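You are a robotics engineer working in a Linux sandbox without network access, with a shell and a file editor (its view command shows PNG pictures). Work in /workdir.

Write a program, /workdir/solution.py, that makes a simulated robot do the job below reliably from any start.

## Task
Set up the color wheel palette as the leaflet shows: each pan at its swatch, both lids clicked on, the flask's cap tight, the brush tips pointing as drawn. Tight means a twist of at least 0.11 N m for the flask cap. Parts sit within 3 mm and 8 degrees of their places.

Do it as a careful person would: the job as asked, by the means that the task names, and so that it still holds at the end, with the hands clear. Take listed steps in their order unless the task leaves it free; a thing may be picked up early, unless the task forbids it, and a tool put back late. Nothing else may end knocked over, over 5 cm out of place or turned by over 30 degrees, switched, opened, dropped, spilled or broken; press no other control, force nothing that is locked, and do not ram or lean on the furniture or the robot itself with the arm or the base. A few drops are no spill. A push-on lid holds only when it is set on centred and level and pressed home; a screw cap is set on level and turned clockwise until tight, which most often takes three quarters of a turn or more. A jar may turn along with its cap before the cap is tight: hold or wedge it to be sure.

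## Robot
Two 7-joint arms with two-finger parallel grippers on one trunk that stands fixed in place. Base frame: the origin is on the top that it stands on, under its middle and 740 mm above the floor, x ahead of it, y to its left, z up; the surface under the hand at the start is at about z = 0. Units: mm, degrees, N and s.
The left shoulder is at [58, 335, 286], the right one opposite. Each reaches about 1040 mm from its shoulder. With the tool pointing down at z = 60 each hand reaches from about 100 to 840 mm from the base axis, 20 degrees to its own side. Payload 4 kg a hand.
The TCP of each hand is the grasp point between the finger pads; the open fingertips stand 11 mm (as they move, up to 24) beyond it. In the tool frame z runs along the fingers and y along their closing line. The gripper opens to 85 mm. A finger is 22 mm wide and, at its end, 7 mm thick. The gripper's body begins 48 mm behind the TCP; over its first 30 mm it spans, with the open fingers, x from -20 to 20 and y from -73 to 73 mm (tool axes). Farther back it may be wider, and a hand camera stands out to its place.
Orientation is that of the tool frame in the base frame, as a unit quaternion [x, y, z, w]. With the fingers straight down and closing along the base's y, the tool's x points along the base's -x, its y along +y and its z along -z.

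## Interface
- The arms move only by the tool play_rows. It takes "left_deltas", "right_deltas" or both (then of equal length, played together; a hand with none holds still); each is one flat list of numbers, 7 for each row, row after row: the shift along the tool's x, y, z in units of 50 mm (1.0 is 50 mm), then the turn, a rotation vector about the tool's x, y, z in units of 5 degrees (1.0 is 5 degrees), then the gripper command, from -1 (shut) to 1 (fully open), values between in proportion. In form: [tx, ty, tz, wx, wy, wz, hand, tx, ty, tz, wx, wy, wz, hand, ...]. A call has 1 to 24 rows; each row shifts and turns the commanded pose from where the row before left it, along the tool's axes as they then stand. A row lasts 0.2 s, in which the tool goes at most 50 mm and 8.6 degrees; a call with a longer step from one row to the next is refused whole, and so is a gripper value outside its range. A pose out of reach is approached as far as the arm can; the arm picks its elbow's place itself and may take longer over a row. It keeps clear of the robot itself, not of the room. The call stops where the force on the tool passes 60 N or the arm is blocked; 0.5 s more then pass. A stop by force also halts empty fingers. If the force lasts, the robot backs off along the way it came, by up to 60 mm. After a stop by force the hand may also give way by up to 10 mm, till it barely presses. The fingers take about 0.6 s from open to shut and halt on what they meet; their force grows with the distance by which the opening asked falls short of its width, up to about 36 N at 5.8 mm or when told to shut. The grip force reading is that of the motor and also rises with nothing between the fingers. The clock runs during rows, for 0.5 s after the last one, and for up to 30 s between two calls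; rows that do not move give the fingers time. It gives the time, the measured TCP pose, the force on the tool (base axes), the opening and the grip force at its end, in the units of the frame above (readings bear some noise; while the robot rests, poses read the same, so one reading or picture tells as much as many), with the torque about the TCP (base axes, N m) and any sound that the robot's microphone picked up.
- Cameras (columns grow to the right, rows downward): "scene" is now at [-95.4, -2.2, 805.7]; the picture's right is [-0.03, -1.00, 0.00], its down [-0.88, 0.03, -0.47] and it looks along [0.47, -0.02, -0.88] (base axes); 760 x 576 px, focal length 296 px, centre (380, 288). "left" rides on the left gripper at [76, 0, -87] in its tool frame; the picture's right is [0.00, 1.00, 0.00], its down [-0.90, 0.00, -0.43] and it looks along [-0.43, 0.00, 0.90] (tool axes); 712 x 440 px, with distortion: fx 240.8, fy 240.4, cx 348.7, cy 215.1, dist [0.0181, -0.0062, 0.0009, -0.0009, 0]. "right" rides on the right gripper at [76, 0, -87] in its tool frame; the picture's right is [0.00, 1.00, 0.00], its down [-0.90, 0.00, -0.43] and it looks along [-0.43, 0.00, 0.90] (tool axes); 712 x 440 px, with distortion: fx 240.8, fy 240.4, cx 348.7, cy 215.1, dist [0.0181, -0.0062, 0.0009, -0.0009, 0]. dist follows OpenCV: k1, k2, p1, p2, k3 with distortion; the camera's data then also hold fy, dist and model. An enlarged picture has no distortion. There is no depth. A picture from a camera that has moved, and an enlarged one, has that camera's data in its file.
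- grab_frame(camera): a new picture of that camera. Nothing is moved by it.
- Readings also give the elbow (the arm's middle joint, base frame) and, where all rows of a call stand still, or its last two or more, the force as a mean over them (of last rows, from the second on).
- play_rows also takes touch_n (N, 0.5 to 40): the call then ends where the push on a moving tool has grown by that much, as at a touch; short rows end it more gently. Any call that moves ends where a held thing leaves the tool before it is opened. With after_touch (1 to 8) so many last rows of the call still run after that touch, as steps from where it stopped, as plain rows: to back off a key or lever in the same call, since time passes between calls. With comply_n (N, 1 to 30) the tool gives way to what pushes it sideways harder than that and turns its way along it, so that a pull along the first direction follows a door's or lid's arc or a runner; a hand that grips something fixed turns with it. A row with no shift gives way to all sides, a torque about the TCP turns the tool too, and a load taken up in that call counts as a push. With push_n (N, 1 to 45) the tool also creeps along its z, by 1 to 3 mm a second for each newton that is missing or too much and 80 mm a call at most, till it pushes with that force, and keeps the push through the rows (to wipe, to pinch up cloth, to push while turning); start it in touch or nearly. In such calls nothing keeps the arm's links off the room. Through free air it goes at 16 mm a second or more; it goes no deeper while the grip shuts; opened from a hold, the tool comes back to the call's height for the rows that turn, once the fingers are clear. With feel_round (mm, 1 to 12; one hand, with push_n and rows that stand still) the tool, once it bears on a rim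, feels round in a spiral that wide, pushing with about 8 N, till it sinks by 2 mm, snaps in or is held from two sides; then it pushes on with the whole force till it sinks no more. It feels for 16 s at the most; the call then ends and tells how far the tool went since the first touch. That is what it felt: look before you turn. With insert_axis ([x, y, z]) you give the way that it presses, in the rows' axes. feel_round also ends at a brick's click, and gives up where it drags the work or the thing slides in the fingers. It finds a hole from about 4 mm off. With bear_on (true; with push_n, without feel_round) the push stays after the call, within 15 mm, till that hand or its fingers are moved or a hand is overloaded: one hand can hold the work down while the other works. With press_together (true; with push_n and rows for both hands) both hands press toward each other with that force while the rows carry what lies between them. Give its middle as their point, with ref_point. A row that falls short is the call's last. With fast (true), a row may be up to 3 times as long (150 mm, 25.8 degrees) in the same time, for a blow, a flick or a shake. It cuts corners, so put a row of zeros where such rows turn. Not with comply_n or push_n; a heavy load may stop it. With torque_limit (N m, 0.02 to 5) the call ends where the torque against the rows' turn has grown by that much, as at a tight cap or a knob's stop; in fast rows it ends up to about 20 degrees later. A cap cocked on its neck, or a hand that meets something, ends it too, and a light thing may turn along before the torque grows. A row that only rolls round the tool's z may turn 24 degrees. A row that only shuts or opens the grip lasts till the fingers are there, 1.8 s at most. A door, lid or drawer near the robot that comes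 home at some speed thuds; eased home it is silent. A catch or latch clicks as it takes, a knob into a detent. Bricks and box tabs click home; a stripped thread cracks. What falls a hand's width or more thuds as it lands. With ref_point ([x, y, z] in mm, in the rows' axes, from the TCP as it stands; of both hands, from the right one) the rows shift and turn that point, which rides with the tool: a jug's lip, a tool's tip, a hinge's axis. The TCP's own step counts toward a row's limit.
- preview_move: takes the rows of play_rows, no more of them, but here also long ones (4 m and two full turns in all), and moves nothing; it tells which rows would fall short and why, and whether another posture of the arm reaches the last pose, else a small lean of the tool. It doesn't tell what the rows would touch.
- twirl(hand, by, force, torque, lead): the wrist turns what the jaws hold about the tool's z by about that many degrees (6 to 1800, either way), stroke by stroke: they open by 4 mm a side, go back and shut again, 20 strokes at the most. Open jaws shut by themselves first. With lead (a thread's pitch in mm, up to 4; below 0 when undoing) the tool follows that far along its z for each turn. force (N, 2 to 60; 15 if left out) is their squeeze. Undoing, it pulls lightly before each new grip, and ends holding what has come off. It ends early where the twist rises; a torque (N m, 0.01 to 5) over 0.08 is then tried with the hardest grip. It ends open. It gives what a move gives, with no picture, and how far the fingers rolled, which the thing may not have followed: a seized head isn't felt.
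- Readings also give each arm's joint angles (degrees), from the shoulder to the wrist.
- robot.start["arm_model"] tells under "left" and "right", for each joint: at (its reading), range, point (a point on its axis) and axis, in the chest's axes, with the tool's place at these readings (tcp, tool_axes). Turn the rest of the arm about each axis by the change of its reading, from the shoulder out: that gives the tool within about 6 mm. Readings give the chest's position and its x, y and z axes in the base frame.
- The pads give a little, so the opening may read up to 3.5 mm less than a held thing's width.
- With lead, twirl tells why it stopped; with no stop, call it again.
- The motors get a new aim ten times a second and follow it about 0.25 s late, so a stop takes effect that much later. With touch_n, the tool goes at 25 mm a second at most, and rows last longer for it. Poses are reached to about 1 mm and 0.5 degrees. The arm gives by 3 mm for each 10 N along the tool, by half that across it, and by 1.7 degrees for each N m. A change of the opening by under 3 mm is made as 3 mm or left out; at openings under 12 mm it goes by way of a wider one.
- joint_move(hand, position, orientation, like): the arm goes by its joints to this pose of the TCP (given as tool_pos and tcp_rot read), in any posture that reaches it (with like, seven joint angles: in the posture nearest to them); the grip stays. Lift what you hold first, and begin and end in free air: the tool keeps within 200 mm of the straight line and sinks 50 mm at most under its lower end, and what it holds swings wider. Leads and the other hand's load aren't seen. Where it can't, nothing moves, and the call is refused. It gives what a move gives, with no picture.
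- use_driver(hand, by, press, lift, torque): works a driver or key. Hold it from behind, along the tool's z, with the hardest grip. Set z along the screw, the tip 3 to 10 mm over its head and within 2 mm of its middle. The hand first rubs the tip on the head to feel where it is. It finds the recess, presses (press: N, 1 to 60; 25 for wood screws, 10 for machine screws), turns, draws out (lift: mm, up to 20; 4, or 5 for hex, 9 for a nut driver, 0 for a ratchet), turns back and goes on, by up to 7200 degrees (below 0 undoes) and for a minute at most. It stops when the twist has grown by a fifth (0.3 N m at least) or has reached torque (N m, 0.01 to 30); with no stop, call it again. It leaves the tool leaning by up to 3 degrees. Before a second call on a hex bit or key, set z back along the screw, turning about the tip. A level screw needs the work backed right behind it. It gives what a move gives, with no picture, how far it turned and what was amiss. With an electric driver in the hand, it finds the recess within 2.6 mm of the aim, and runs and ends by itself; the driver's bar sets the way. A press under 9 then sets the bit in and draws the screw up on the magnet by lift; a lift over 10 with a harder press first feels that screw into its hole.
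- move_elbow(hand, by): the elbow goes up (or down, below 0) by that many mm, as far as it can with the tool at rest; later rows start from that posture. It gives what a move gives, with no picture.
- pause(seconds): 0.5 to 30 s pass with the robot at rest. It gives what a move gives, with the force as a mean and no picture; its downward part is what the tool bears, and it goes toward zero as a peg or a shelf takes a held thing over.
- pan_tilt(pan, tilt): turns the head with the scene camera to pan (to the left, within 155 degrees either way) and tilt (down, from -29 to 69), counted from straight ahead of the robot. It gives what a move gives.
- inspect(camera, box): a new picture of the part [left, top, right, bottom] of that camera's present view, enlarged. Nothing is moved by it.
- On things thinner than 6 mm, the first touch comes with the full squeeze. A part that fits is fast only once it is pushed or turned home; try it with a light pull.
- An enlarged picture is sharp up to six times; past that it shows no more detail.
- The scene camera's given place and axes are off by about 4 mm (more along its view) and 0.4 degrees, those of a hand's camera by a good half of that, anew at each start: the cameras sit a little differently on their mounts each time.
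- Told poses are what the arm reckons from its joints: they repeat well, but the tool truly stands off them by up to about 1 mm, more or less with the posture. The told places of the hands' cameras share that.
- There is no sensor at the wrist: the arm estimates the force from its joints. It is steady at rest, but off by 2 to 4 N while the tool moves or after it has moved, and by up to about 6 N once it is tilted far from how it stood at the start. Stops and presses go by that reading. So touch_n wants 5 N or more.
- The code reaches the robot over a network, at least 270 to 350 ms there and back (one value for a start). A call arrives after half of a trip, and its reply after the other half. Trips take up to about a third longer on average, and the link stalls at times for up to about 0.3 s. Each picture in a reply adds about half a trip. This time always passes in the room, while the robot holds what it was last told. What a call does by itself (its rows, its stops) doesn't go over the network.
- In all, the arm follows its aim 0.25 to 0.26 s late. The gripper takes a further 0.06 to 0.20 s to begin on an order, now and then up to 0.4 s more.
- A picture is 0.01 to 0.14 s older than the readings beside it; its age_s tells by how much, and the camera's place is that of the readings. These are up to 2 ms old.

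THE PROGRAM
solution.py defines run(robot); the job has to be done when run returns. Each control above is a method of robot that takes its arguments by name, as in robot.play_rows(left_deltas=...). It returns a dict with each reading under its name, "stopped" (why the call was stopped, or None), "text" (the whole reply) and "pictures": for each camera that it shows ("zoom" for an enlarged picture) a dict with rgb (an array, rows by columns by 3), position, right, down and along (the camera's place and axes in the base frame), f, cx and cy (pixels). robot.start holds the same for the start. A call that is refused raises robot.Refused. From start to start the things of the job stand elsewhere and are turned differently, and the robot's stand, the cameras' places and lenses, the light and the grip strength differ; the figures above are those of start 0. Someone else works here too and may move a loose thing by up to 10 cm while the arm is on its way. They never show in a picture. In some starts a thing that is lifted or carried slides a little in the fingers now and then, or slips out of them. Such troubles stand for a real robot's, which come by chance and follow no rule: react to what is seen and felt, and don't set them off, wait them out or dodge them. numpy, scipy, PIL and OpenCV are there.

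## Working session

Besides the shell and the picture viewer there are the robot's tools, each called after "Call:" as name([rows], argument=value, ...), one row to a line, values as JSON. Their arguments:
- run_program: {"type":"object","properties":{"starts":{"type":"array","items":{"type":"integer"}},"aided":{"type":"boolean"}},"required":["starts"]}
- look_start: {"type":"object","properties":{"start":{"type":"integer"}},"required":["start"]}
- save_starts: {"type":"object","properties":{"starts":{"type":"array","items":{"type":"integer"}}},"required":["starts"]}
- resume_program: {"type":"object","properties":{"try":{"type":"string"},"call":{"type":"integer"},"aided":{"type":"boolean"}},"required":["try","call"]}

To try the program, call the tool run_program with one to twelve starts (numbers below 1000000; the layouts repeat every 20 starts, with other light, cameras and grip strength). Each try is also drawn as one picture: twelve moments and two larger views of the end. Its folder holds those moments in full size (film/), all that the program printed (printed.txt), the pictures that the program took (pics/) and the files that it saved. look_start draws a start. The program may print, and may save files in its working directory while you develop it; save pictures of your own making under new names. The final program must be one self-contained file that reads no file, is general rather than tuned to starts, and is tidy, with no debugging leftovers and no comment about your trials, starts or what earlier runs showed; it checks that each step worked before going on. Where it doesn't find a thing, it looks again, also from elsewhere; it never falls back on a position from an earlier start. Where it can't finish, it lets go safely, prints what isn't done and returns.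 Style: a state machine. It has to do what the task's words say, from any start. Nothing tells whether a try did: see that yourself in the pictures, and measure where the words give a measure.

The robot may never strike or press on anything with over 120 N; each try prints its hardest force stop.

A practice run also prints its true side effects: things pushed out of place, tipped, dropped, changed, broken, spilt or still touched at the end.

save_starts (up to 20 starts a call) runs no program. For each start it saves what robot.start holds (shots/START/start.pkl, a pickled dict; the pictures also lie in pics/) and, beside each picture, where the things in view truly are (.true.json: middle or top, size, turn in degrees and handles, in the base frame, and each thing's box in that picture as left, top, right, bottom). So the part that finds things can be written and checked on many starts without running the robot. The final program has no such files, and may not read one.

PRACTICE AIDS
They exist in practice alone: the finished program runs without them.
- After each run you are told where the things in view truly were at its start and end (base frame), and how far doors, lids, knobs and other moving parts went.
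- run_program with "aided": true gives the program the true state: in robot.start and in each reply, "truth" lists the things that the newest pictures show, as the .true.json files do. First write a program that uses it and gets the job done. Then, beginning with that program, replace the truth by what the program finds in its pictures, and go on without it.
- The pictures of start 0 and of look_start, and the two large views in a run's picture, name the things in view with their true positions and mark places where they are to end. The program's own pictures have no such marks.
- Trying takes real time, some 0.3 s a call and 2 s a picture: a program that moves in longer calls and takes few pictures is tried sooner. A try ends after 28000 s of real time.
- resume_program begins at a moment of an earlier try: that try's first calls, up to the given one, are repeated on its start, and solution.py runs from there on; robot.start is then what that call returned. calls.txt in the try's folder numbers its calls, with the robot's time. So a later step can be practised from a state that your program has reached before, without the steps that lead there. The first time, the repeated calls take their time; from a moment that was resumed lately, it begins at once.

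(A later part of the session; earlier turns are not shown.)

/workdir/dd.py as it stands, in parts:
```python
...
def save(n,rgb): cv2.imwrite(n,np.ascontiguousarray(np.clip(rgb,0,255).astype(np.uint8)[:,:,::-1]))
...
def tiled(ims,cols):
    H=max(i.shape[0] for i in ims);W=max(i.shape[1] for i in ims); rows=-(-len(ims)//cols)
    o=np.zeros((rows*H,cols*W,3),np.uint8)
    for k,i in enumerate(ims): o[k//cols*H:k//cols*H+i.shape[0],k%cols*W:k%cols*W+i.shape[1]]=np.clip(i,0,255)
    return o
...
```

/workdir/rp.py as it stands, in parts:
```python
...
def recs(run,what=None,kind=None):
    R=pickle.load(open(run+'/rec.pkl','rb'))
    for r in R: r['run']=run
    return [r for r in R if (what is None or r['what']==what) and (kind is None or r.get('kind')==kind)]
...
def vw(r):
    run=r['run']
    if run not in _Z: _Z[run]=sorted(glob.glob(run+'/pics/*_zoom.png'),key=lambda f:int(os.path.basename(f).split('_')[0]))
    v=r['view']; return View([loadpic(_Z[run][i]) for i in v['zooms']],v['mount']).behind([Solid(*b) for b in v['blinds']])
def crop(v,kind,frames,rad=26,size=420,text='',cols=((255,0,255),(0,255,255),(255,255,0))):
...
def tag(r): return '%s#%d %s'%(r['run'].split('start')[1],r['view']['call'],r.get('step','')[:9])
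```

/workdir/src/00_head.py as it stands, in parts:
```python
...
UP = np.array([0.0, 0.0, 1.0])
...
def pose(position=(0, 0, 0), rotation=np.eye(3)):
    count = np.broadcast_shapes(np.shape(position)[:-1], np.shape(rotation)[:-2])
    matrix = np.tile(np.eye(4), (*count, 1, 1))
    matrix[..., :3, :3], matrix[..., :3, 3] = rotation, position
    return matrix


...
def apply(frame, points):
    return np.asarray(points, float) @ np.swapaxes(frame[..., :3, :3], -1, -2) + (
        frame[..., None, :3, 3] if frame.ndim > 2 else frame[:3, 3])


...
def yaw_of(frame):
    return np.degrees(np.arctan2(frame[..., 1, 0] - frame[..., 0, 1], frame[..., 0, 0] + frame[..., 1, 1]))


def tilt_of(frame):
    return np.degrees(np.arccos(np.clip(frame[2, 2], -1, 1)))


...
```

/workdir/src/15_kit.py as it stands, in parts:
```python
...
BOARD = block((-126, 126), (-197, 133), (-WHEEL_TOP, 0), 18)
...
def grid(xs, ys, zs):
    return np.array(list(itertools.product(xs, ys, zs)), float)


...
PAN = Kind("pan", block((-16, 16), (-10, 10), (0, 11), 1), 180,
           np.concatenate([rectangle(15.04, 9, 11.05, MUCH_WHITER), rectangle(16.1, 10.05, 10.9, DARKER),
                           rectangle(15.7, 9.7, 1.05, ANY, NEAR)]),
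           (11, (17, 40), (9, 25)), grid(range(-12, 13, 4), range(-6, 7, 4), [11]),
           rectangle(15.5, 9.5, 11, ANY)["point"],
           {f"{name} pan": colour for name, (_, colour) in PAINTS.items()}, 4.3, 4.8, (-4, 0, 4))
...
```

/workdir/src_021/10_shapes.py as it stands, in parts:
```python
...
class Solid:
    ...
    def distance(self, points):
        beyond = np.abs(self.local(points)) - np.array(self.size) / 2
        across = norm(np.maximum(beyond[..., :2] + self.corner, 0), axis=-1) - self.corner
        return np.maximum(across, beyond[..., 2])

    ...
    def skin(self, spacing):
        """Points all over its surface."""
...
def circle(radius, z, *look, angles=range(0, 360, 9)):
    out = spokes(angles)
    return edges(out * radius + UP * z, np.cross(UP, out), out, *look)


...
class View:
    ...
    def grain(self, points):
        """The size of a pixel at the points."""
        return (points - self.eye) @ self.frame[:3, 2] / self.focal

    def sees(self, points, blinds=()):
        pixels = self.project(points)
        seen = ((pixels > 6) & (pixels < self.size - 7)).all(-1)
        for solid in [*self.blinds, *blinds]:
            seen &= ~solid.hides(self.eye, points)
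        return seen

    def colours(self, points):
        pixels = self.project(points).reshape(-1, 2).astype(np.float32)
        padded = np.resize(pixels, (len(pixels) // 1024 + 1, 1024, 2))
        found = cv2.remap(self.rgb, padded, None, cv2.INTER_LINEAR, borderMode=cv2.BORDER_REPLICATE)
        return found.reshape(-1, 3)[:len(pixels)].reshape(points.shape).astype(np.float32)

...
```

Call:
run_program(starts=[74,75,76,77,78,79], aided=true)

```text
start 74: the program ran to its end; ended at 3465 s after 1520 calls; force stops 0; side effects: none; picture: runs/024_start74/film.png
truly, at the start (base frame, mm): lemon whole pan middle [302.0, 347.0, 12.0], turned 4.0 degrees; ochre whole pan middle [240.0, 347.0, 12.0], turned 3.0 degrees; orange whole pan middle [451.0, 344.0, 12.0], turned 113.0 degrees; scarlet whole pan middle [426.0, 295.0, 12.0], turned -6.0 degrees; rose whole pan middle [364.0, 295.0, 12.0], turned 0.0 degrees; violet whole pan middle [286.0, 438.0, 10.0], turned -117.0 degrees; ultramarine whole pan middle [364.0, 347.0, 12.0], turned 0.0 degrees; turquoise whole pan middle [240.0, 295.0, 12.0], turned 5.0 degrees; sap green whole pan middle [314.0, 299.0, 12.0], turned -148.0 degrees; umber whole pan middle [220.0, 390.0, 12.0], turned 16.0 degrees; gray whole pan middle [458.0, 405.0, 12.0], turned 96.0 degrees; black whole pan middle [364.0, 399.0, 12.0], turned 2.0 degrees; dipper cup middle [167.0, -156.0, 12.0], turned -38.0 degrees; dipper cup middle [141.0, -265.0, 12.0], turned 13.0 degrees; square water flask middle [375.0, -108.0, 33.0], turned -64.0 degrees; red travel brush middle [445.0, -153.0, 23.0], turned -161.0 degrees
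truly, at the end (base frame, mm): lemon whole pan middle [428.0, 123.0, 29.0], turned -1.0 degrees; ochre whole pan middle [416.0, 79.0, 29.0], turned -30.0 degrees; orange whole pan middle [385.0, 47.0, 29.0], turned 120.0 degrees; scarlet whole pan middle [341.0, 34.0, 29.0], turned -90.0 degrees; rose whole pan middle [297.0, 47.0, 29.0], turned 60.0 degrees; violet whole pan middle [264.0, 78.0, 29.0], turned -150.0 degrees; ultramarine whole pan middle [252.0, 123.0, 29.0], turned -1.0 degrees; turquoise whole pan middle [265.0, 167.0, 29.0], turned -30.0 degrees; sap green whole pan middle [296.0, 200.0, 29.0], turned -59.0 degrees; umber whole pan middle [340.0, 211.0, 29.0], turned 91.0 degrees; gray whole pan middle [384.0, 199.0, 29.0], turned 60.0 degrees; black whole pan middle [417.0, 167.0, 29.0], turned 30.0 degrees; dipper cup middle [340.0, 170.0, 35.0], turned -38.0 degrees; dipper cup middle [340.0, 77.0, 35.0], turned -70.0 degrees; square water flask middle [340.0, 124.0, 50.0], turned -90.0 degrees; red travel brush middle [329.0, -18.0, 35.0], turned 49.0 degrees
for the arm
right cup, lay: it is turned over or laid aside
right cup, lay: it is turned over or laid aside
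left cup's lid, carry: dropped on purpose
left cup's lid, grasp: it lies otherwise than it seemed
right cup's lid, grasp: it lies otherwise than it seemed
flask's cap, carry: dropped on purpose
flask's cap, approach: no hand can get at it
flask's cap, approach: no hand can get at it
flask's cap, approach: no hand can get at it
flask's cap, approach: no hand can get at it
flask's cap, approach: no hand can get at it
flask's cap, approach: no hand can get at it
flask's cap, approach: no hand can get at it
flask's cap, grasp: it lies otherwise than it seemed
flask's cap, approach: no hand can get at it
flask's cap, approach: no hand can get at it
flask's cap, approach: no hand can get at it
green brush, carry: dropped on purpose
ultramarine pan, drag: it is drawn into the open
ultramarine pan, drag: it is drawn into the open
ultramarine pan, lay: it is turned over or laid aside
ultramarine pan, lay: it is turned over or laid aside
ultramarine pan, lay: it is turned over or laid aside
ultramarine pan, lay: it is turned over or laid aside
rose pan, grasp: the fingers met something
rose pan, lay: it is turned over or laid aside
rose pan, lay: it is turned over or laid aside
rose pan, lay: it is turned over or laid aside
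rose pan, lay: it is turned over or laid aside
flask's cap, approach: no hand can get at it
flask's cap, grasp: it lies otherwise than it seemed
flask's cap, approach: no hand can get at it
flask's cap, approach: no hand can get at it
flask's cap, approach: no hand can get at it
flask's cap, approach: no hand can get at it
flask's cap, approach: no hand can get at it
flask's cap, approach: no hand can get at it
flask's cap, approach: no hand can get at it
flask's cap, approach: no hand can get at it
flask's cap, approach: no hand can get at it
flask's cap, approach: no hand can get at it
flask's cap, approach: no hand can get at it
flask's cap, approach: no hand can get at it
flask's cap, approach: no hand can get at it
flask's cap, approach: no hand can get at it
flask's cap, approach: no hand can get at it
flask's cap, approach: no hand can get at it
flask's cap, approach: no hand can get at it
flask's cap, approach: no hand can get at it
flask's cap, approach: no hand can get at it
flask's cap, approach: no hand can get at it
flask's cap, approach: no hand can get at it
flask's cap, approach: no hand can get at it
Not done: flask's cap.

start 75: the program ran to its end; ended at 5254 s after 1939 calls; force stops 0; side effects: none; picture: runs/024_start75/film.png
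truly, at the start (base frame, mm): lemon whole pan middle [302.0, 347.0, 12.0], turned 4.0 degrees; ochre whole pan middle [240.0, 347.0, 12.0], turned 3.0 degrees; orange whole pan middle [426.0, 347.0, 12.0], turned -3.0 degrees; scarlet whole pan middle [449.0, 293.0, 12.0], turned -117.0 degrees; rose whole pan middle [364.0, 295.0, 12.0], turned 0.0 degrees; violet whole pan middle [302.0, 399.0, 12.0], turned -6.0 degrees; ultramarine whole pan middle [364.0, 347.0, 12.0], turned 0.0 degrees; turquoise whole pan middle [235.0, 306.0, 12.0], turned 35.0 degrees; sap green whole pan middle [302.0, 295.0, 12.0], turned 0.0 degrees; umber whole pan middle [240.0, 399.0, 12.0], turned 4.0 degrees; gray whole pan middle [426.0, 399.0, 12.0], turned 1.0 degrees; black whole pan middle [364.0, 399.0, 12.0], turned 2.0 degrees; dipper cup middle [278.0, -292.0, 12.0], turned 63.0 degrees; dipper cup middle [108.0, -200.0, 12.0], turned 87.0 degrees; square water flask middle [397.0, -117.0, 33.0], turned -22.0 degrees; red travel brush middle [445.0, -153.0, 23.0], turned -163.0 degrees
truly, at the end (base frame, mm): lemon whole pan middle [428.0, 122.0, 29.0], turned -1.0 degrees; ochre whole pan middle [417.0, 79.0, 29.0], turned -30.0 degrees; orange whole pan middle [385.0, 47.0, 29.0], turned -60.0 degrees; scarlet whole pan middle [339.0, 34.0, 29.0], turned -90.0 degrees; rose whole pan middle [295.0, 46.0, 29.0], turned 59.0 degrees; violet whole pan middle [264.0, 79.0, 29.0], turned 30.0 degrees; ultramarine whole pan middle [335.0, 262.0, 12.0], turned -12.0 degrees; turquoise whole pan middle [264.0, 166.0, 29.0], turned -30.0 degrees; sap green whole pan middle [296.0, 263.0, 12.0], turned -21.0 degrees; umber whole pan middle [340.0, 210.0, 29.0], turned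 89.0 degrees; gray whole pan middle [384.0, 199.0, 29.0], turned 60.0 degrees; black whole pan middle [416.0, 166.0, 29.0], turned 30.0 degrees; dipper cup middle [341.0, 169.0, 35.0], turned 90.0 degrees; square water flask middle [388.0, -124.0, 25.0], turned 1.0 degrees; red travel brush middle [328.0, -18.0, 35.0], turned 90.0 degrees; green travel brush middle [371.0, -79.0, 11.0], turned 96.0 degrees
and can get at it
sap green pan, approach: no hand can get at it
flask, search: it was not found
flask, search: it was not found
green brush, approach: no hand can get at it
green brush, approach: no hand can get at it
green brush, approach: no hand can get at it
green brush, approach: no hand can get at it
green brush, approach: no hand can get at it
green brush, approach: no hand can get at it
green brush, approach: no hand can get at it
green brush, approach: no hand can get at it
green brush, approach: no hand can get at it
green brush, approach: no hand can get at it
green brush, approach: no hand can get at it
green brush, approach: no hand can get at it
ultramarine pan, approach: no hand can get at it
ultramarine pan, approach: no hand can get at it
ultramarine pan, approach: no hand can get at it
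ultramarine pan, approach: no hand can get at it
ultramarine pan, approach: no hand can get at it
ultramarine pan, approach: no hand can get at it
ultramarine pan, approach: no hand can get at it
ultramarine pan, approach: no hand can get at it
ultramarine pan, approach: no hand can get at it
ultramarine pan, approach: no hand can get at it
ultramarine pan, approach: no hand can get at it
ultramarine pan, approach: no hand can get at it
sap green pan, approach: no hand can get at it
sap green pan, approach: no hand can get at it
sap green pan, approach: no hand can get at it
sap green pan, approach: no hand can get at it
sap green pan, approach: no hand can get at it
sap green pan, approach: no hand can get at it
sap green pan, approach: no hand can get at it
sap green pan, approach: no hand can get at it
sap green pan, approach: no hand can get at it
sap green pan, approach: no hand can get at it
sap green pan, approach: no hand can get at it
sap green pan, approach: no hand can get at it
flask, search: it was not found
flask, search: it was not found
green brush, approach: no hand can get at it
green brush, approach: no hand can get at it
green brush, approach: no hand can get at it
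green brush, approach: no hand can get at it
green brush, approach: no hand can get at it
green brush, approach: no hand can get at it
green brush, approach: no hand can get at it
green brush, approach: no hand can get at it
green brush, approach: no hand can get at it
green brush, approach: no hand can get at it
green brush, approach: no hand can get at it
green brush, approach: no hand can get at it
Not done: ultramarine pan, sap green pan, flask, flask's cap, green brush.

start 76: the program ran to its end; ended at 2111 s after 1028 calls; force stops 0; side effects: none; picture: runs/024_start76/film.png
truly, at the start (base frame, mm): lemon whole pan middle [302.0, 247.0, 12.0], turned 4.0 degrees; ochre whole pan middle [240.0, 247.0, 12.0], turned 3.0 degrees; orange whole pan middle [426.0, 247.0, 12.0], turned -3.0 degrees; scarlet whole pan middle [426.0, 195.0, 12.0], turned -6.0 degrees; rose whole pan middle [364.0, 195.0, 12.0], turned 0.0 degrees; violet whole pan middle [302.0, 299.0, 12.0], turned -6.0 degrees; ultramarine whole pan middle [364.0, 247.0, 12.0], turned 0.0 degrees; turquoise whole pan middle [230.0, 195.0, 12.0], turned 94.0 degrees; sap green whole pan middle [302.0, 195.0, 12.0], turned 0.0 degrees; umber whole pan middle [211.0, 306.0, 12.0], turned 26.0 degrees; gray whole pan middle [426.0, 299.0, 12.0], turned 1.0 degrees; black whole pan middle [364.0, 299.0, 12.0], turned 2.0 degrees; dipper cup middle [167.0, -255.0, 12.0], turned -108.0 degrees; dipper cup middle [225.0, -333.0, 18.0], turned 9.0 degrees; square water flask middle [383.0, -220.0, 33.0], turned -87.0 degrees; red travel brush middle [445.0, -253.0, 23.0], turned -163.0 degrees
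truly, at the end (base frame, mm): lemon whole pan middle [428.0, 23.0, 29.0], turned 0.0 degrees; ochre whole pan middle [417.0, -21.0, 29.0], turned -30.0 degrees; orange whole pan middle [384.0, -52.0, 29.0], turned -60.0 degrees; scarlet whole pan middle [341.0, -66.0, 29.0], turned 90.0 degrees; rose whole pan middle [295.0, -53.0, 29.0], turned 60.0 degrees; violet whole pan middle [264.0, -21.0, 29.0], turned -150.0 degrees; ultramarine whole pan middle [252.0, 23.0, 29.0], turned 0.0 degrees; turquoise whole pan middle [263.0, 67.0, 29.0], turned 150.0 degrees; sap green whole pan middle [284.0, 159.0, 12.0], turned 4.0 degrees; umber whole pan middle [341.0, 110.0, 29.0], turned 90.0 degrees; gray whole pan middle [384.0, 99.0, 29.0], turned 60.0 degrees; black whole pan middle [416.0, 68.0, 29.0], turned 30.0 degrees; dipper cup middle [340.0, 69.0, 35.0], turned -129.0 degrees; dipper cup middle [340.0, -23.0, 35.0], turned 6.0 degrees; square water flask middle [340.0, 23.0, 50.0], turned -90.0 degrees; red travel brush middle [330.0, -118.0, 35.0], turned 90.0 degrees
e pan, carry: dropped on purpose
ochre pan, carry: dropped on purpose
ultramarine pan, carry: dropped on purpose
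violet pan, carry: dropped on purpose
violet pan, drag: it is drawn into the open
violet pan, grasp: the fingers met something
violet pan, grasp: the fingers met something
violet pan, lay: it is turned over or laid aside
violet pan, lay: it is turned over or laid aside
violet pan, lay: it is turned over or laid aside
rose pan, carry: dropped on purpose
black pan, carry: dropped on purpose
gray pan, carry: it slipped out of the fingers
sap green pan, carry: dropped on purpose
sap green pan, grasp: the fingers did not close on it
sap green pan, approach: no hand can get at it
sap green pan, approach: no hand can get at it
sap green pan, approach: no hand can get at it
sap green pan, approach: no hand can get at it
sap green pan, approach: no hand can get at it
sap green pan, approach: no hand can get at it
sap green pan, approach: no hand can get at it
sap green pan, approach: no hand can get at it
sap green pan, approach: no hand can get at it
sap green pan, approach: no hand can get at it
left cup, carry: dropped on purpose
right cup, carry: dropped on purpose
left cup's lid, carry: dropped on purpose
flask's cap, carry: dropped on purpose
green brush, carry: dropped on purpose
red brush, carry: dropped on purpose
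sap green pan, approach: no hand can get at it
sap green pan, approach: no hand can get at it
sap green pan, approach: no hand can get at it
sap green pan, approach: no hand can get at it
sap green pan, approach: no hand can get at it
sap green pan, approach: no hand can get at it
sap green pan, approach: no hand can get at it
sap green pan, approach: no hand can get at it
sap green pan, approach: no hand can get at it
sap green pan, approach: no hand can get at it
sap green pan, approach: no hand can get at it
sap green pan, approach: no hand can get at it
sap green pan, approach: no hand can get at it
sap green pan, approach: no hand can get at it
sap green pan, approach: no hand can get at it
sap green pan, approach: no hand can get at it
sap green pan, approach: no hand can get at it
sap green pan, approach: no hand can get at it
sap green pan, approach: no hand can get at it
sap green pan, approach: no hand can get at it
sap green pan, approach: no hand can get at it
sap green pan, approach: no hand can get at it
sap green pan, approach: no hand can get at it
sap green pan, approach: no hand can get at it
Not done: sap green pan.

start 77: the program ran to its end; ended at 2708 s after 1177 calls; force stops 0; side effects: none; picture: runs/024_start77/film.png
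truly, at the start (base frame, mm): lemon whole pan middle [302.0, 247.0, 12.0], turned 4.0 degrees; ochre whole pan middle [240.0, 247.0, 12.0], turned 3.0 degrees; orange whole pan middle [426.0, 247.0, 12.0], turned -3.0 degrees; scarlet whole pan middle [426.0, 195.0, 12.0], turned -6.0 degrees; rose whole pan middle [364.0, 195.0, 12.0], turned 0.0 degrees; violet whole pan middle [296.0, 337.0, 10.0], turned 142.0 degrees; ultramarine whole pan middle [364.0, 247.0, 12.0], turned 0.0 degrees; turquoise whole pan middle [240.0, 195.0, 12.0], turned 5.0 degrees; sap green whole pan middle [302.0, 195.0, 12.0], turned 0.0 degrees; umber whole pan middle [125.0, 241.0, 6.0], turned -85.0 degrees; gray whole pan middle [451.0, 290.0, 12.0], turned -80.0 degrees; black whole pan middle [364.0, 299.0, 12.0], turned 2.0 degrees; dipper cup middle [212.0, -222.0, 18.0], turned -179.0 degrees; dipper cup middle [236.0, -322.0, 18.0], turned -87.0 degrees; square water flask middle [383.0, -220.0, 33.0], turned -87.0 degrees; red travel brush middle [445.0, -253.0, 23.0], turned -157.0 degrees
truly, at the end (base frame, mm): lemon whole pan middle [428.0, 24.0, 29.0], turned 0.0 degrees; ochre whole pan middle [417.0, -21.0, 29.0], turned -30.0 degrees; orange whole pan middle [385.0, -53.0, 29.0], turned -60.0 degrees; scarlet whole pan middle [340.0, -65.0, 29.0], turned 90.0 degrees; rose whole pan middle [296.0, -54.0, 29.0], turned 60.0 degrees; violet whole pan middle [263.0, -21.0, 29.0], turned 30.0 degrees; ultramarine whole pan middle [253.0, 23.0, 29.0], turned 0.0 degrees; turquoise whole pan middle [264.0, 67.0, 29.0], turned -30.0 degrees; sap green whole pan middle [296.0, 100.0, 29.0], turned -60.0 degrees; umber whole pan middle [341.0, 111.0, 29.0], turned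 -90.0 degrees; gray whole pan middle [384.0, 99.0, 29.0], turned -120.0 degrees; black whole pan middle [416.0, 67.0, 29.0], turned 30.0 degrees; dipper cup middle [340.0, 70.0, 35.0], turned 175.0 degrees; square water flask middle [340.0, 24.0, 50.0], turned -90.0 degrees; red travel brush middle [329.0, -118.0, 35.0], turned -90.0 degrees; green travel brush middle [331.0, -148.0, 35.0], turned 24.0 degrees
ochre pan, carry: dropped on purpose
ochre pan, grasp: it lies otherwise than it seemed
lemon pan, carry: dropped on purpose
turquoise pan, carry: dropped on purpose
black pan, carry: dropped on purpose
umber pan, carry: dropped on purpose
right cup, carry: dropped on purpose
flask, carry: dropped on purpose
flask's cap, carry: dropped on purpose
flask's cap, search: it was not found
flask's cap, search: it was not found
red brush, carry: dropped on purpose
red brush, verify: it does not sit in its seat
flask's cap, search: it was not found
flask's cap, search: it was not found
flask's cap, search: it was not found
flask's cap, search: it was not found
Not done: flask's cap.

start 78: the program ran to its end; ended at 1994 s after 890 calls; force stops 0; side effects: none; picture: runs/024_start78/film.png
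truly, at the start (base frame, mm): lemon whole pan middle [282.0, 372.0, 12.0], turned -99.0 degrees; ochre whole pan middle [216.0, 337.0, 12.0], turned 13.0 degrees; orange whole pan middle [426.0, 347.0, 12.0], turned -3.0 degrees; scarlet whole pan middle [451.0, 297.0, 12.0], turned 126.0 degrees; rose whole pan middle [364.0, 295.0, 12.0], turned 0.0 degrees; violet whole pan middle [316.0, 525.0, 6.0], turned 135.0 degrees; ultramarine whole pan middle [364.0, 347.0, 12.0], turned 0.0 degrees; turquoise whole pan middle [240.0, 295.0, 12.0], turned 5.0 degrees; sap green whole pan middle [302.0, 295.0, 12.0], turned 0.0 degrees; umber whole pan middle [227.0, 389.0, 12.0], turned -32.0 degrees; gray whole pan middle [426.0, 399.0, 12.0], turned 1.0 degrees; black whole pan middle [364.0, 399.0, 12.0], turned 2.0 degrees; dipper cup middle [240.0, -120.0, 18.0], turned -90.0 degrees; dipper cup middle [157.0, -182.0, 12.0], turned 179.0 degrees; square water flask middle [383.0, -120.0, 33.0], turned -87.0 degrees; red travel brush middle [445.0, -153.0, 23.0], turned -160.0 degrees
truly, at the end (base frame, mm): lemon whole pan middle [428.0, 123.0, 29.0], turned -180.0 degrees; ochre whole pan middle [416.0, 79.0, 29.0], turned -30.0 degrees; orange whole pan middle [384.0, 47.0, 29.0], turned -60.0 degrees; scarlet whole pan middle [340.0, 35.0, 29.0], turned 90.0 degrees; rose whole pan middle [296.0, 47.0, 29.0], turned 60.0 degrees; violet whole pan middle [264.0, 79.0, 29.0], turned -150.0 degrees; ultramarine whole pan middle [252.0, 123.0, 29.0], turned 0.0 degrees; turquoise whole pan middle [264.0, 167.0, 29.0], turned -30.0 degrees; sap green whole pan middle [296.0, 199.0, 29.0], turned -60.0 degrees; umber whole pan middle [340.0, 211.0, 29.0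], turned 91.0 degrees; gray whole pan middle [385.0, 199.0, 29.0], turned 60.0 degrees; black whole pan middle [417.0, 167.0, 29.0], turned 30.0 degrees; dipper cup middle [340.0, 170.0, 35.0], turned -82.0 degrees; dipper cup middle [340.0, 77.0, 35.0], turned 84.0 degrees; square water flask middle [340.0, 123.0, 50.0], turned -88.0 degrees; red travel brush middle [327.0, -18.0, 35.0], turned -90.0 degrees
palette, calibrate: a hand's views of it disagree
orange pan, carry: dropped on purpose
ultramarine pan, grasp: it is not where it was seen
ultramarine pan, carry: dropped on purpose
ultramarine pan, grasp: it lies otherwise than it seemed
ultramarine pan, grasp: it is not where it was seen
sap green pan, carry: dropped on purpose
right cup, carry: dropped on purpose
right cup, lay: it is turned over or laid aside
right cup, lay: it is turned over or laid aside
right cup, lay: it is turned over or laid aside
right cup, approach: there is no clear way for the arm
flask, carry: dropped on purpose
flask's cap, carry: dropped on purpose
green brush, carry: dropped on purpose
green brush, drag: it is drawn into the open
green brush, drag: it is drawn into the open
green brush, drag: it is drawn into the open
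green brush, drag: it is drawn into the open
green brush, drag: it is drawn into the open
green brush, drag: it is drawn into the open
green brush, drag: it is drawn into the open
green brush, drag: it is drawn into the open
green brush, drag: it is drawn into the open
green brush, drag: it is drawn into the open
green brush, drag: it is drawn into the open
red brush, carry: dropped on purpose
red brush, grasp: it lies otherwise than it seemed
red brush, approach: no hand can get at it
The palette is set up.

start 79: the program ran to its end; ended at 1898 s after 830 calls; force stops 0; side effects: none; picture: runs/024_start79/film.png
truly, at the start (base frame, mm): lemon whole pan middle [302.0, 347.0, 12.0], turned 4.0 degrees; ochre whole pan middle [254.0, 338.0, 12.0], turned 95.0 degrees; orange whole pan middle [426.0, 358.0, 12.0], turned -149.0 degrees; scarlet whole pan middle [426.0, 295.0, 12.0], turned -6.0 degrees; rose whole pan middle [364.0, 295.0, 12.0], turned 0.0 degrees; violet whole pan middle [321.0, 415.0, 12.0], turned 87.0 degrees; ultramarine whole pan middle [364.0, 347.0, 12.0], turned 0.0 degrees; turquoise whole pan middle [218.0, 317.0, 12.0], turned -93.0 degrees; sap green whole pan middle [302.0, 295.0, 12.0], turned 0.0 degrees; umber whole pan middle [252.0, 422.0, 12.0], turned 87.0 degrees; gray whole pan middle [426.0, 399.0, 12.0], turned 1.0 degrees; black whole pan middle [364.0, 399.0, 12.0], turned 2.0 degrees; dipper cup middle [125.0, -131.0, 12.0], turned 97.0 degrees; dipper cup middle [208.0, -259.0, 16.0], turned -153.0 degrees; square water flask middle [383.0, -120.0, 33.0], turned -87.0 degrees; red travel brush middle [445.0, -153.0, 23.0], turned -163.0 degrees
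truly, at the end (base frame, mm): lemon whole pan middle [427.0, 122.0, 29.0], turned 0.0 degrees; ochre whole pan middle [417.0, 79.0, 29.0], turned 150.0 degrees; orange whole pan middle [384.0, 47.0, 29.0], turned -60.0 degrees; scarlet whole pan middle [340.0, 35.0, 29.0], turned 90.0 degrees; rose whole pan middle [297.0, 47.0, 29.0], turned 60.0 degrees; violet whole pan middle [263.0, 79.0, 29.0], turned -150.0 degrees; ultramarine whole pan middle [252.0, 123.0, 29.0], turned 0.0 degrees; turquoise whole pan middle [263.0, 167.0, 29.0], turned -30.0 degrees; sap green whole pan middle [297.0, 200.0, 29.0], turned -60.0 degrees; umber whole pan middle [340.0, 211.0, 29.0], turned 90.0 degrees; gray whole pan middle [384.0, 199.0, 29.0], turned 60.0 degrees; black whole pan middle [416.0, 167.0, 29.0], turned 30.0 degrees; dipper cup middle [340.0, 170.0, 35.0], turned 109.0 degrees; square water flask middle [340.0, 123.0, 50.0], turned -90.0 degrees; red travel brush middle [361.0, -36.0, 27.0], turned 82.0 degrees; green travel brush middle [329.0, -48.0, 35.0], turned 90.0 degrees
ochre pan, carry: dropped on purpose
ochre pan, grasp: the fingers did not close on it
violet pan, carry: dropped on purpose
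rose pan, carry: dropped on purpose
black pan, carry: dropped on purpose
gray pan, carry: dropped on purpose
left cup, carry: dropped on purpose
left cup's lid, carry: dropped on purpose
right cup's lid, carry: dropped on purpose
flask's cap, carry: dropped on purpose
red brush, carry: dropped on purpose
red brush, drag: the fingers did not meet it
red brush, approach: no hand can get at it
red brush, approach: no hand can get at it
red brush, approach: no hand can get at it
red brush, approach: no hand can get at it
red brush, approach: no hand can get at it
red brush, approach: no hand can get at it
red brush, approach: no hand can get at it
red brush, approach: no hand can get at it
red brush, approach: no hand can get at it
red brush, approach: no hand can get at it
red brush, approach: no hand can get at it
red brush, approach: no hand can get at it
red brush, approach: no hand can get at it
red brush, approach: no hand can get at it
red brush, approach: no hand can get at it
red brush, approach: no hand can get at it
red brush, approach: no hand can get at it
red brush, approach: no hand can get at it
red brush, approach: no hand can get at it
red brush, approach: no hand can get at it
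red brush, approach: no hand can get at it
red brush, approach: no hand can get at it
red brush, approach: no hand can get at it
red brush, approach: no hand can get at it
red brush, approach: no hand can get at it
red brush, approach: no hand can get at it
red brush, approach: no hand can get at it
red brush, approach: no hand can get at it
red brush, approach: no hand can get at it
red brush, approach: no hand can get at it
red brush, approach: no hand can get at it
red brush, approach: no hand can get at it
red brush, approach: no hand can get at it
red brush, approach: no hand can get at it
Not done: red brush.
```

```bash
cd /workdir; cat rp.py dd.py; ls runs/024_start75 runs/024_start75/film; ls runs/024_start75/pics | tail -5
```

```text
"""dev: replay of recorded views"""
from dd import *
import sys
for f in sorted(glob.glob('src/*.py')): exec(open(f).read())
KN={k.name:k for k in KINDS}
_Z={}
def recs(run,what=None,kind=None):
    R=pickle.load(open(run+'/rec.pkl','rb'))
    for r in R: r['run']=run
    return [r for r in R if (what is None or r['what']==what) and (kind is None or r.get('kind')==kind)]
def allrecs(pre,what=None,kind=None): return [r for run in sorted(glob.glob('runs/'+pre+'*')) if os.path.exists(run+'/rec.pkl') for r in recs(run,what,kind)]
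def vw(r):
    run=r['run']
    if run not in _Z: _Z[run]=sorted(glob.glob(run+'/pics/*_zoom.png'),key=lambda f:int(os.path.basename(f).split('_')[0]))
    v=r['view']; return View([loadpic(_Z[run][i]) for i in v['zooms']],v['mount']).behind([Solid(*b) for b in v['blinds']])
def crop(v,kind,frames,rad=26,size=420,text='',cols=((255,0,255),(0,255,255),(255,255,0))):
    c=apply(frames[0],UP*kind.body.size[2]/2); u=v.project(c); sc=size/(2*rad/v.grain(c))
    im=cv2.warpAffine(v.rgb,np.array([[sc,0,size/2-sc*u[0]],[0,sc,size/2-sc*u[1]]]),(size,size),flags=cv2.INTER_CUBIC)
    for f,col in zip(frames,cols):
        if col is None: continue
        P,_,_,sh=v.visible(kind.model,f)
        for p in (v.project(P[sh])-u)*sc+size/2: cv2.circle(im,tuple(np.round(p*16).astype(int)),20,col,-1,cv2.LINE_AA,4)
    cv2.putText(im,text,(4,16),0,.5,(0,0,0),3); cv2.putText(im,text,(4,16),0,.5,(255,255,255),1)
    return im
def tag(r): return '%s#%d %s'%(r['run'].split('start')[1],r['view']['call'],r.get('step','')[:9])
"""dev: load the survey collections"""
import glob,json,pickle,cv2,numpy as np,os
np.set_printoptions(precision=2,suppress=True,linewidth=170)
def loadpic(png):
    d=json.load(open(png[:-4]+'.json')); d['rgb']=cv2.imread(png)[:,:,::-1].copy(); return d
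def save(n,rgb): cv2.imwrite(n,np.ascontiguousarray(np.clip(rgb,0,255).astype(np.uint8)[:,:,::-1]))
RUNS=sorted(glob.glob('runs/010_*')+glob.glob('runs/011_*'))
def survey(run):
    F=sorted(glob.glob(run+'/pics/*_zoom.png')); o=pickle.load(open(run+'/c1.pkl','rb')); out={}; i=0; truth={}
    for k,v in o.items():
        out[k]=[loadpic(f) for f in F[i:i+len(v)]]; i+=len(v)
        for z in v:
            for t in (z['truth'] or []):
                key=(t['name'],round(t['centre'][0]/10),round(t['centre'][1]/10)); truth[key]=t
    return out,list(truth.values())
def tiled(ims,cols):
    H=max(i.shape[0] for i in ims);W=max(i.shape[1] for i in ims); rows=-(-len(ims)//cols)
    o=np.zeros((rows*H,cols*W,3),np.uint8)
    for k,i in enumerate(ims): o[k//cols*H:k//cols*H+i.shape[0],k%cols*W:k%cols*W+i.shape[1]]=np.clip(i,0,255)
    return o
def mosaic(ps):
    f=ps[0]['f']; x0=min(-p['cx'] for p in ps); y0=min(-p['cy'] for p in ps)
    x1=max(p['rgb'].shape[1]-p['cx'] for p in ps); y1=max(p['rgb'].shape[0]-p['cy'] for p in ps)
    o=np.zeros((int(y1-y0),int(x1-x0),3),np.uint8)
    for p in ps: cv2.warpAffine(p['rgb'],np.float32([[1,0,-p['cx']-x0],[0,1,-p['cy']-y0]]),o.shape[1::-1],o,borderMode=cv2.BORDER_TRANSPARENT)
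    return dict(ps[0],rgb=o,cx=-x0,cy=-y0)
runs/024_start75:
calls.txt
film
film.png
log.txt
pics
printed.txt
rec.pkl
solution.py

runs/024_start75/film:
00_0s.png
01_107s.png
02_295s.png
03_630s.png
04_1080s.png
05_1630s.png
06_2139s.png
07_3137s.png
08_3505s.png
09_3943s.png
10_4763s.png
11_5254s.png
989_zoom.png
992_zoom.json
992_zoom.png
994_zoom.json
994_zoom.png
```

View /workdir/runs/024_start75/film.png

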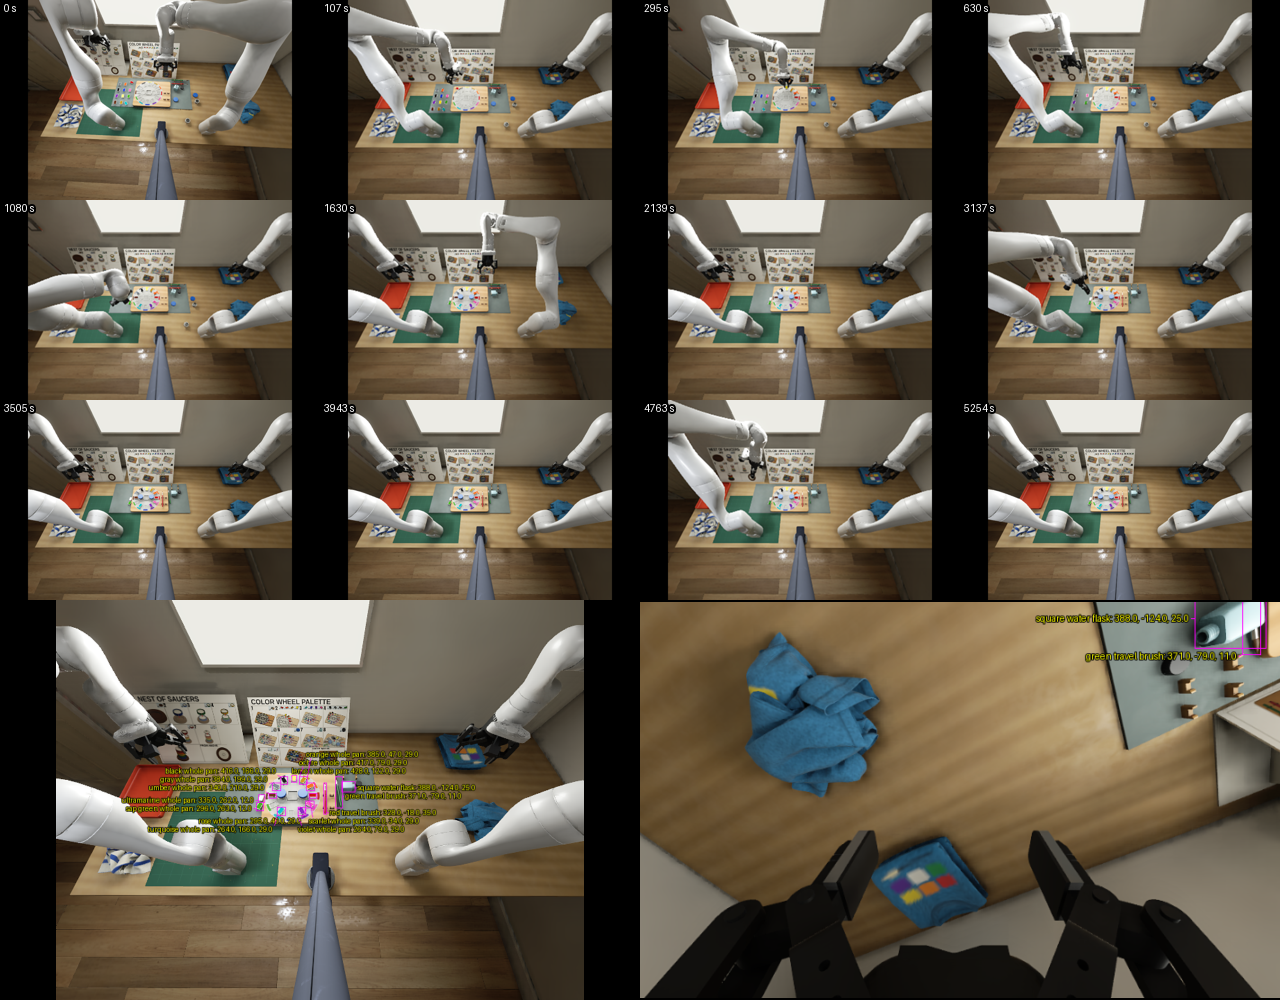

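```bash
cd /workdir; cat > f1.py <<'EOF'
from rp import *
def best(run,p,after=0,n=2):
    R=[r for r in recs(run,'stock') if r['view']['call']>after]
    out=[]
    for r in R[::-1]:
        v=vw(r)
        if v.sees(np.array([p],float))[0] and v.grain(np.array(p,float))<0.6: out.append((r,v))
        if len(out)>=n: break
    return out
ims=[]
for run,p,after in (('runs/024_start75',[315,262,12],0),('runs/024_start76',[284,159,12],0),('runs/024_start75',[371,-79,11],0),('runs/024_start79',[361,-36,27],0)):
    for r,v in best(run,p,after):
        print(run,r['view']['call'],v.eye,[(k,f[:3,3].round(1),round(float(yaw_of(f))),round(float(tilt_of(f)))) for k,f in r['things']], r['wheel'][:3,3])
        ims.append(crop(v,PAN,[pose(p)],70,480,tag(r),cols=(None,)))
save('v/d5.png',tiled(ims,4))
EOF
python f1.py
```

```text
runs/024_start75 1861 [407.66  48.51 330.19] [('cap', array([ 408.1, -175.6,    5.9]), 44, 0), ('brush', array([350.2, -82.2,   5.3]), 6, 0), ('pan', array([309.2, 245.6,  22.9]), 158, 0)] [340.42 121.79  22.82]
runs/024_start75 1840 [526.09 -50.35 303.15] [('brush', array([350.2, -82.2,   5.3]), 6, 0), ('pan', array([309.2, 245.6,  22.9]), 158, 0), ('cap', array([ 408.1, -175.6,    5.9]), 44, 0)] [340.42 121.79  22.82]
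runs/024_start76 1022 [170.09 104.02 308.84] [('pan', array([285.4, 160.2,   4.7]), 4, 0)] [340.99  23.32  22.68]
runs/024_start76 1017 [222.94  49.45 309.64] [('pan', array([285.6, 160.5,   4.3]), 4, 0), ('pan', array([282.8, 155.7,  14.3]), 6, 7)] [340.99  23.32  22.68]
runs/024_start75 1933 [ 418.14 -151.61  330.29] [('brush', array([350.1, -82.2,   5. ]), 6, 0), ('cap', array([ 408. , -175.4,    5.9]), 64, 0), ('pan', array([309.2, 245.6,  22.9]), 158, 0)] [340.42 121.79  22.82]
runs/024_start75 1928 [248.51 -73.09 330.19] [('brush', array([350.6, -82.1,   6.3]), 6, 0), ('cap', array([ 408.6, -175.4,    6. ]), 2, 0), ('pan', array([309.2, 245.6,  22.9]), 158, 0)] [340.42 121.79  22.82]
runs/024_start79 824 [344.61 -50.62 327.68] [('brush', array([342.8, -34. ,  22.5]), -8, 0)] [339.34 122.    22.97]
runs/024_start79 819 [427.89 -29.55 327.67] [('brush', array([342.6, -34.2,  22.4]), -8, 0)] [339.34 122.    22.97]
```

View /workdir/v/d5.png

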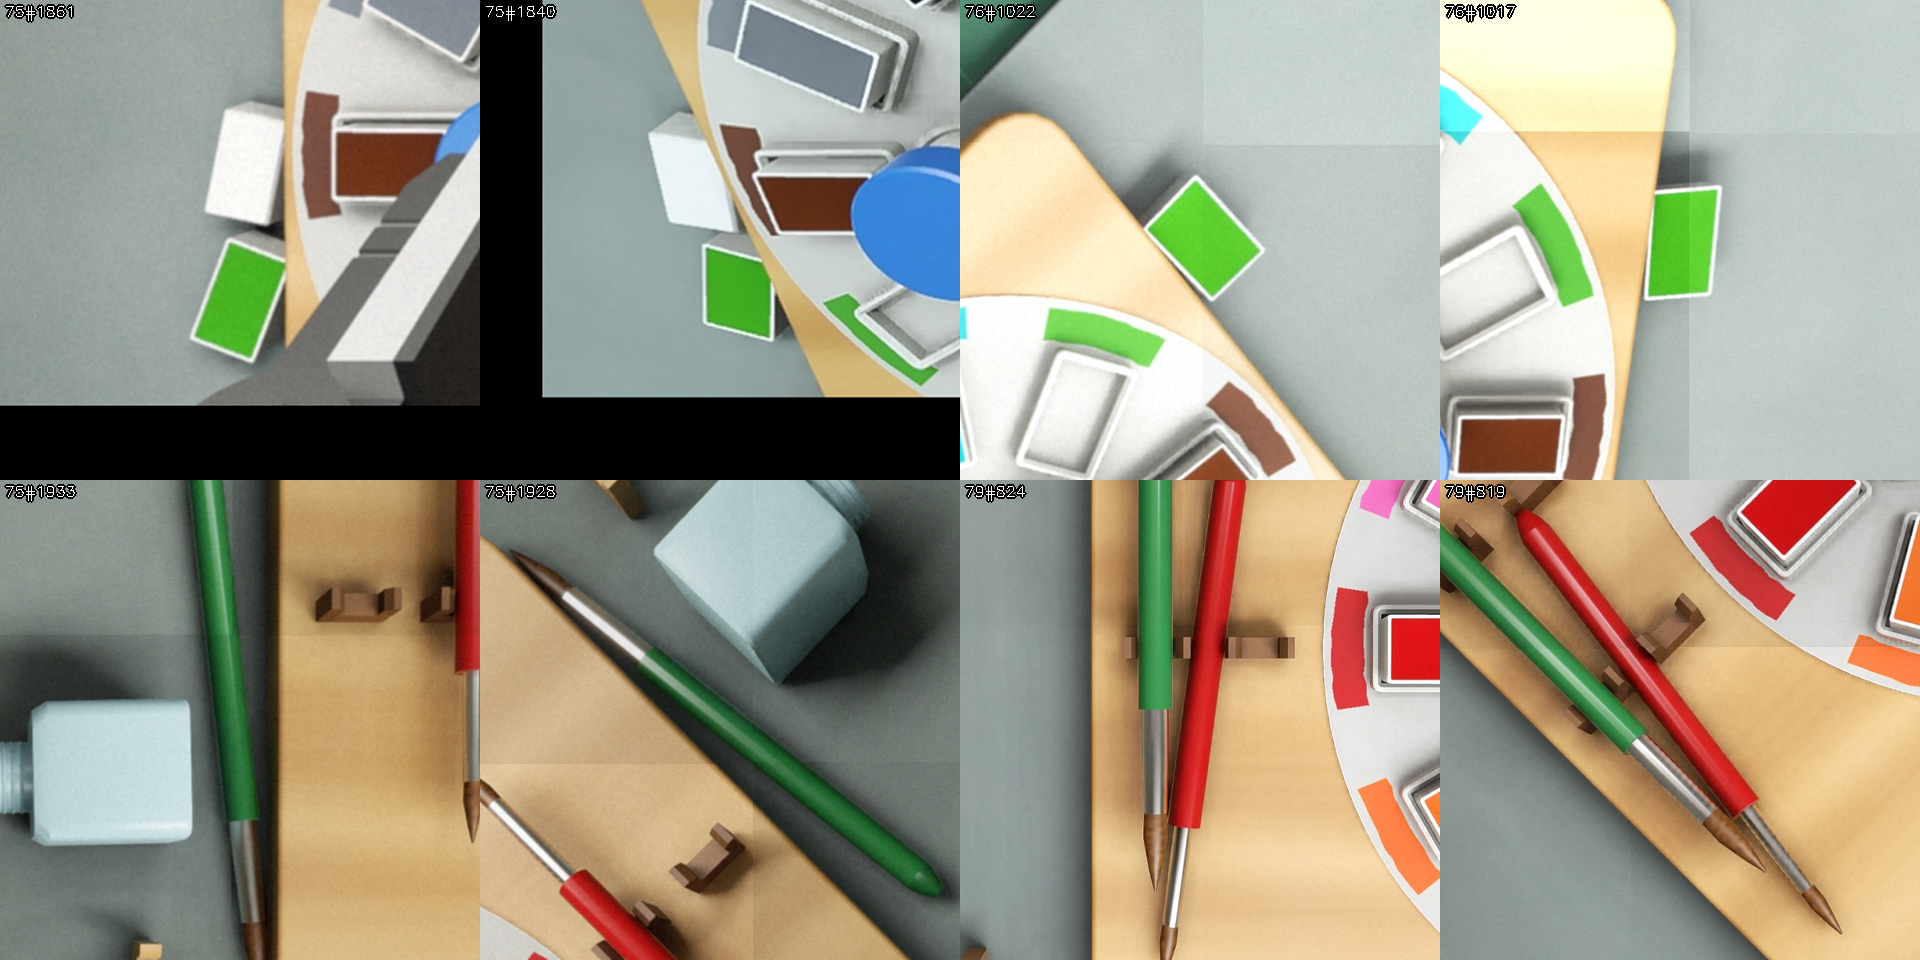

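```bash
cd /workdir; cat > f2.py <<'EOF'
from rp import *
ims=[]
for run in ('runs/024_start75','runs/024_start76','runs/024_start79','runs/024_start74'):
    R=recs(run,'stock'); best=None
    for r in R[-40:]:
        v=vw(r); w=r['wheel']
        pts=apply(w,grid((-130,130),(-200,135),[0]))
        n=v.sees(pts).sum()-v.grain(w[:3,3])
        if best is None or n>best[0]: best=(n,r,v)
    n,r,v=best; w=r['wheel']; print(n)
    xs=np.arange(150,-150,-0.5); ys=np.arange(160,-220,-0.5)
    P=np.stack([*np.meshgrid(xs,ys,indexing='ij'),np.zeros((len(xs),len(ys)))-1],-1)
    im=v.colours(apply(w,P.reshape(-1,3))).reshape(len(xs),len(ys),3).astype(np.uint8).copy()
    for p in BOARD.skin(4):
        if p[2]==0 and BOARD.distance(p-UP*5)>-0.1: cv2.circle(im,(int((160-p[1])*2),int((150-p[0])*2)),1,(255,0,255),-1)
    ims.append(im)
save('v/d5.png',tiled(ims,2))
EOF
python f2.py
```

```text
3.3581730481872905
1.7364774256957434
1.7665613582326336
1.7659944505045642
```

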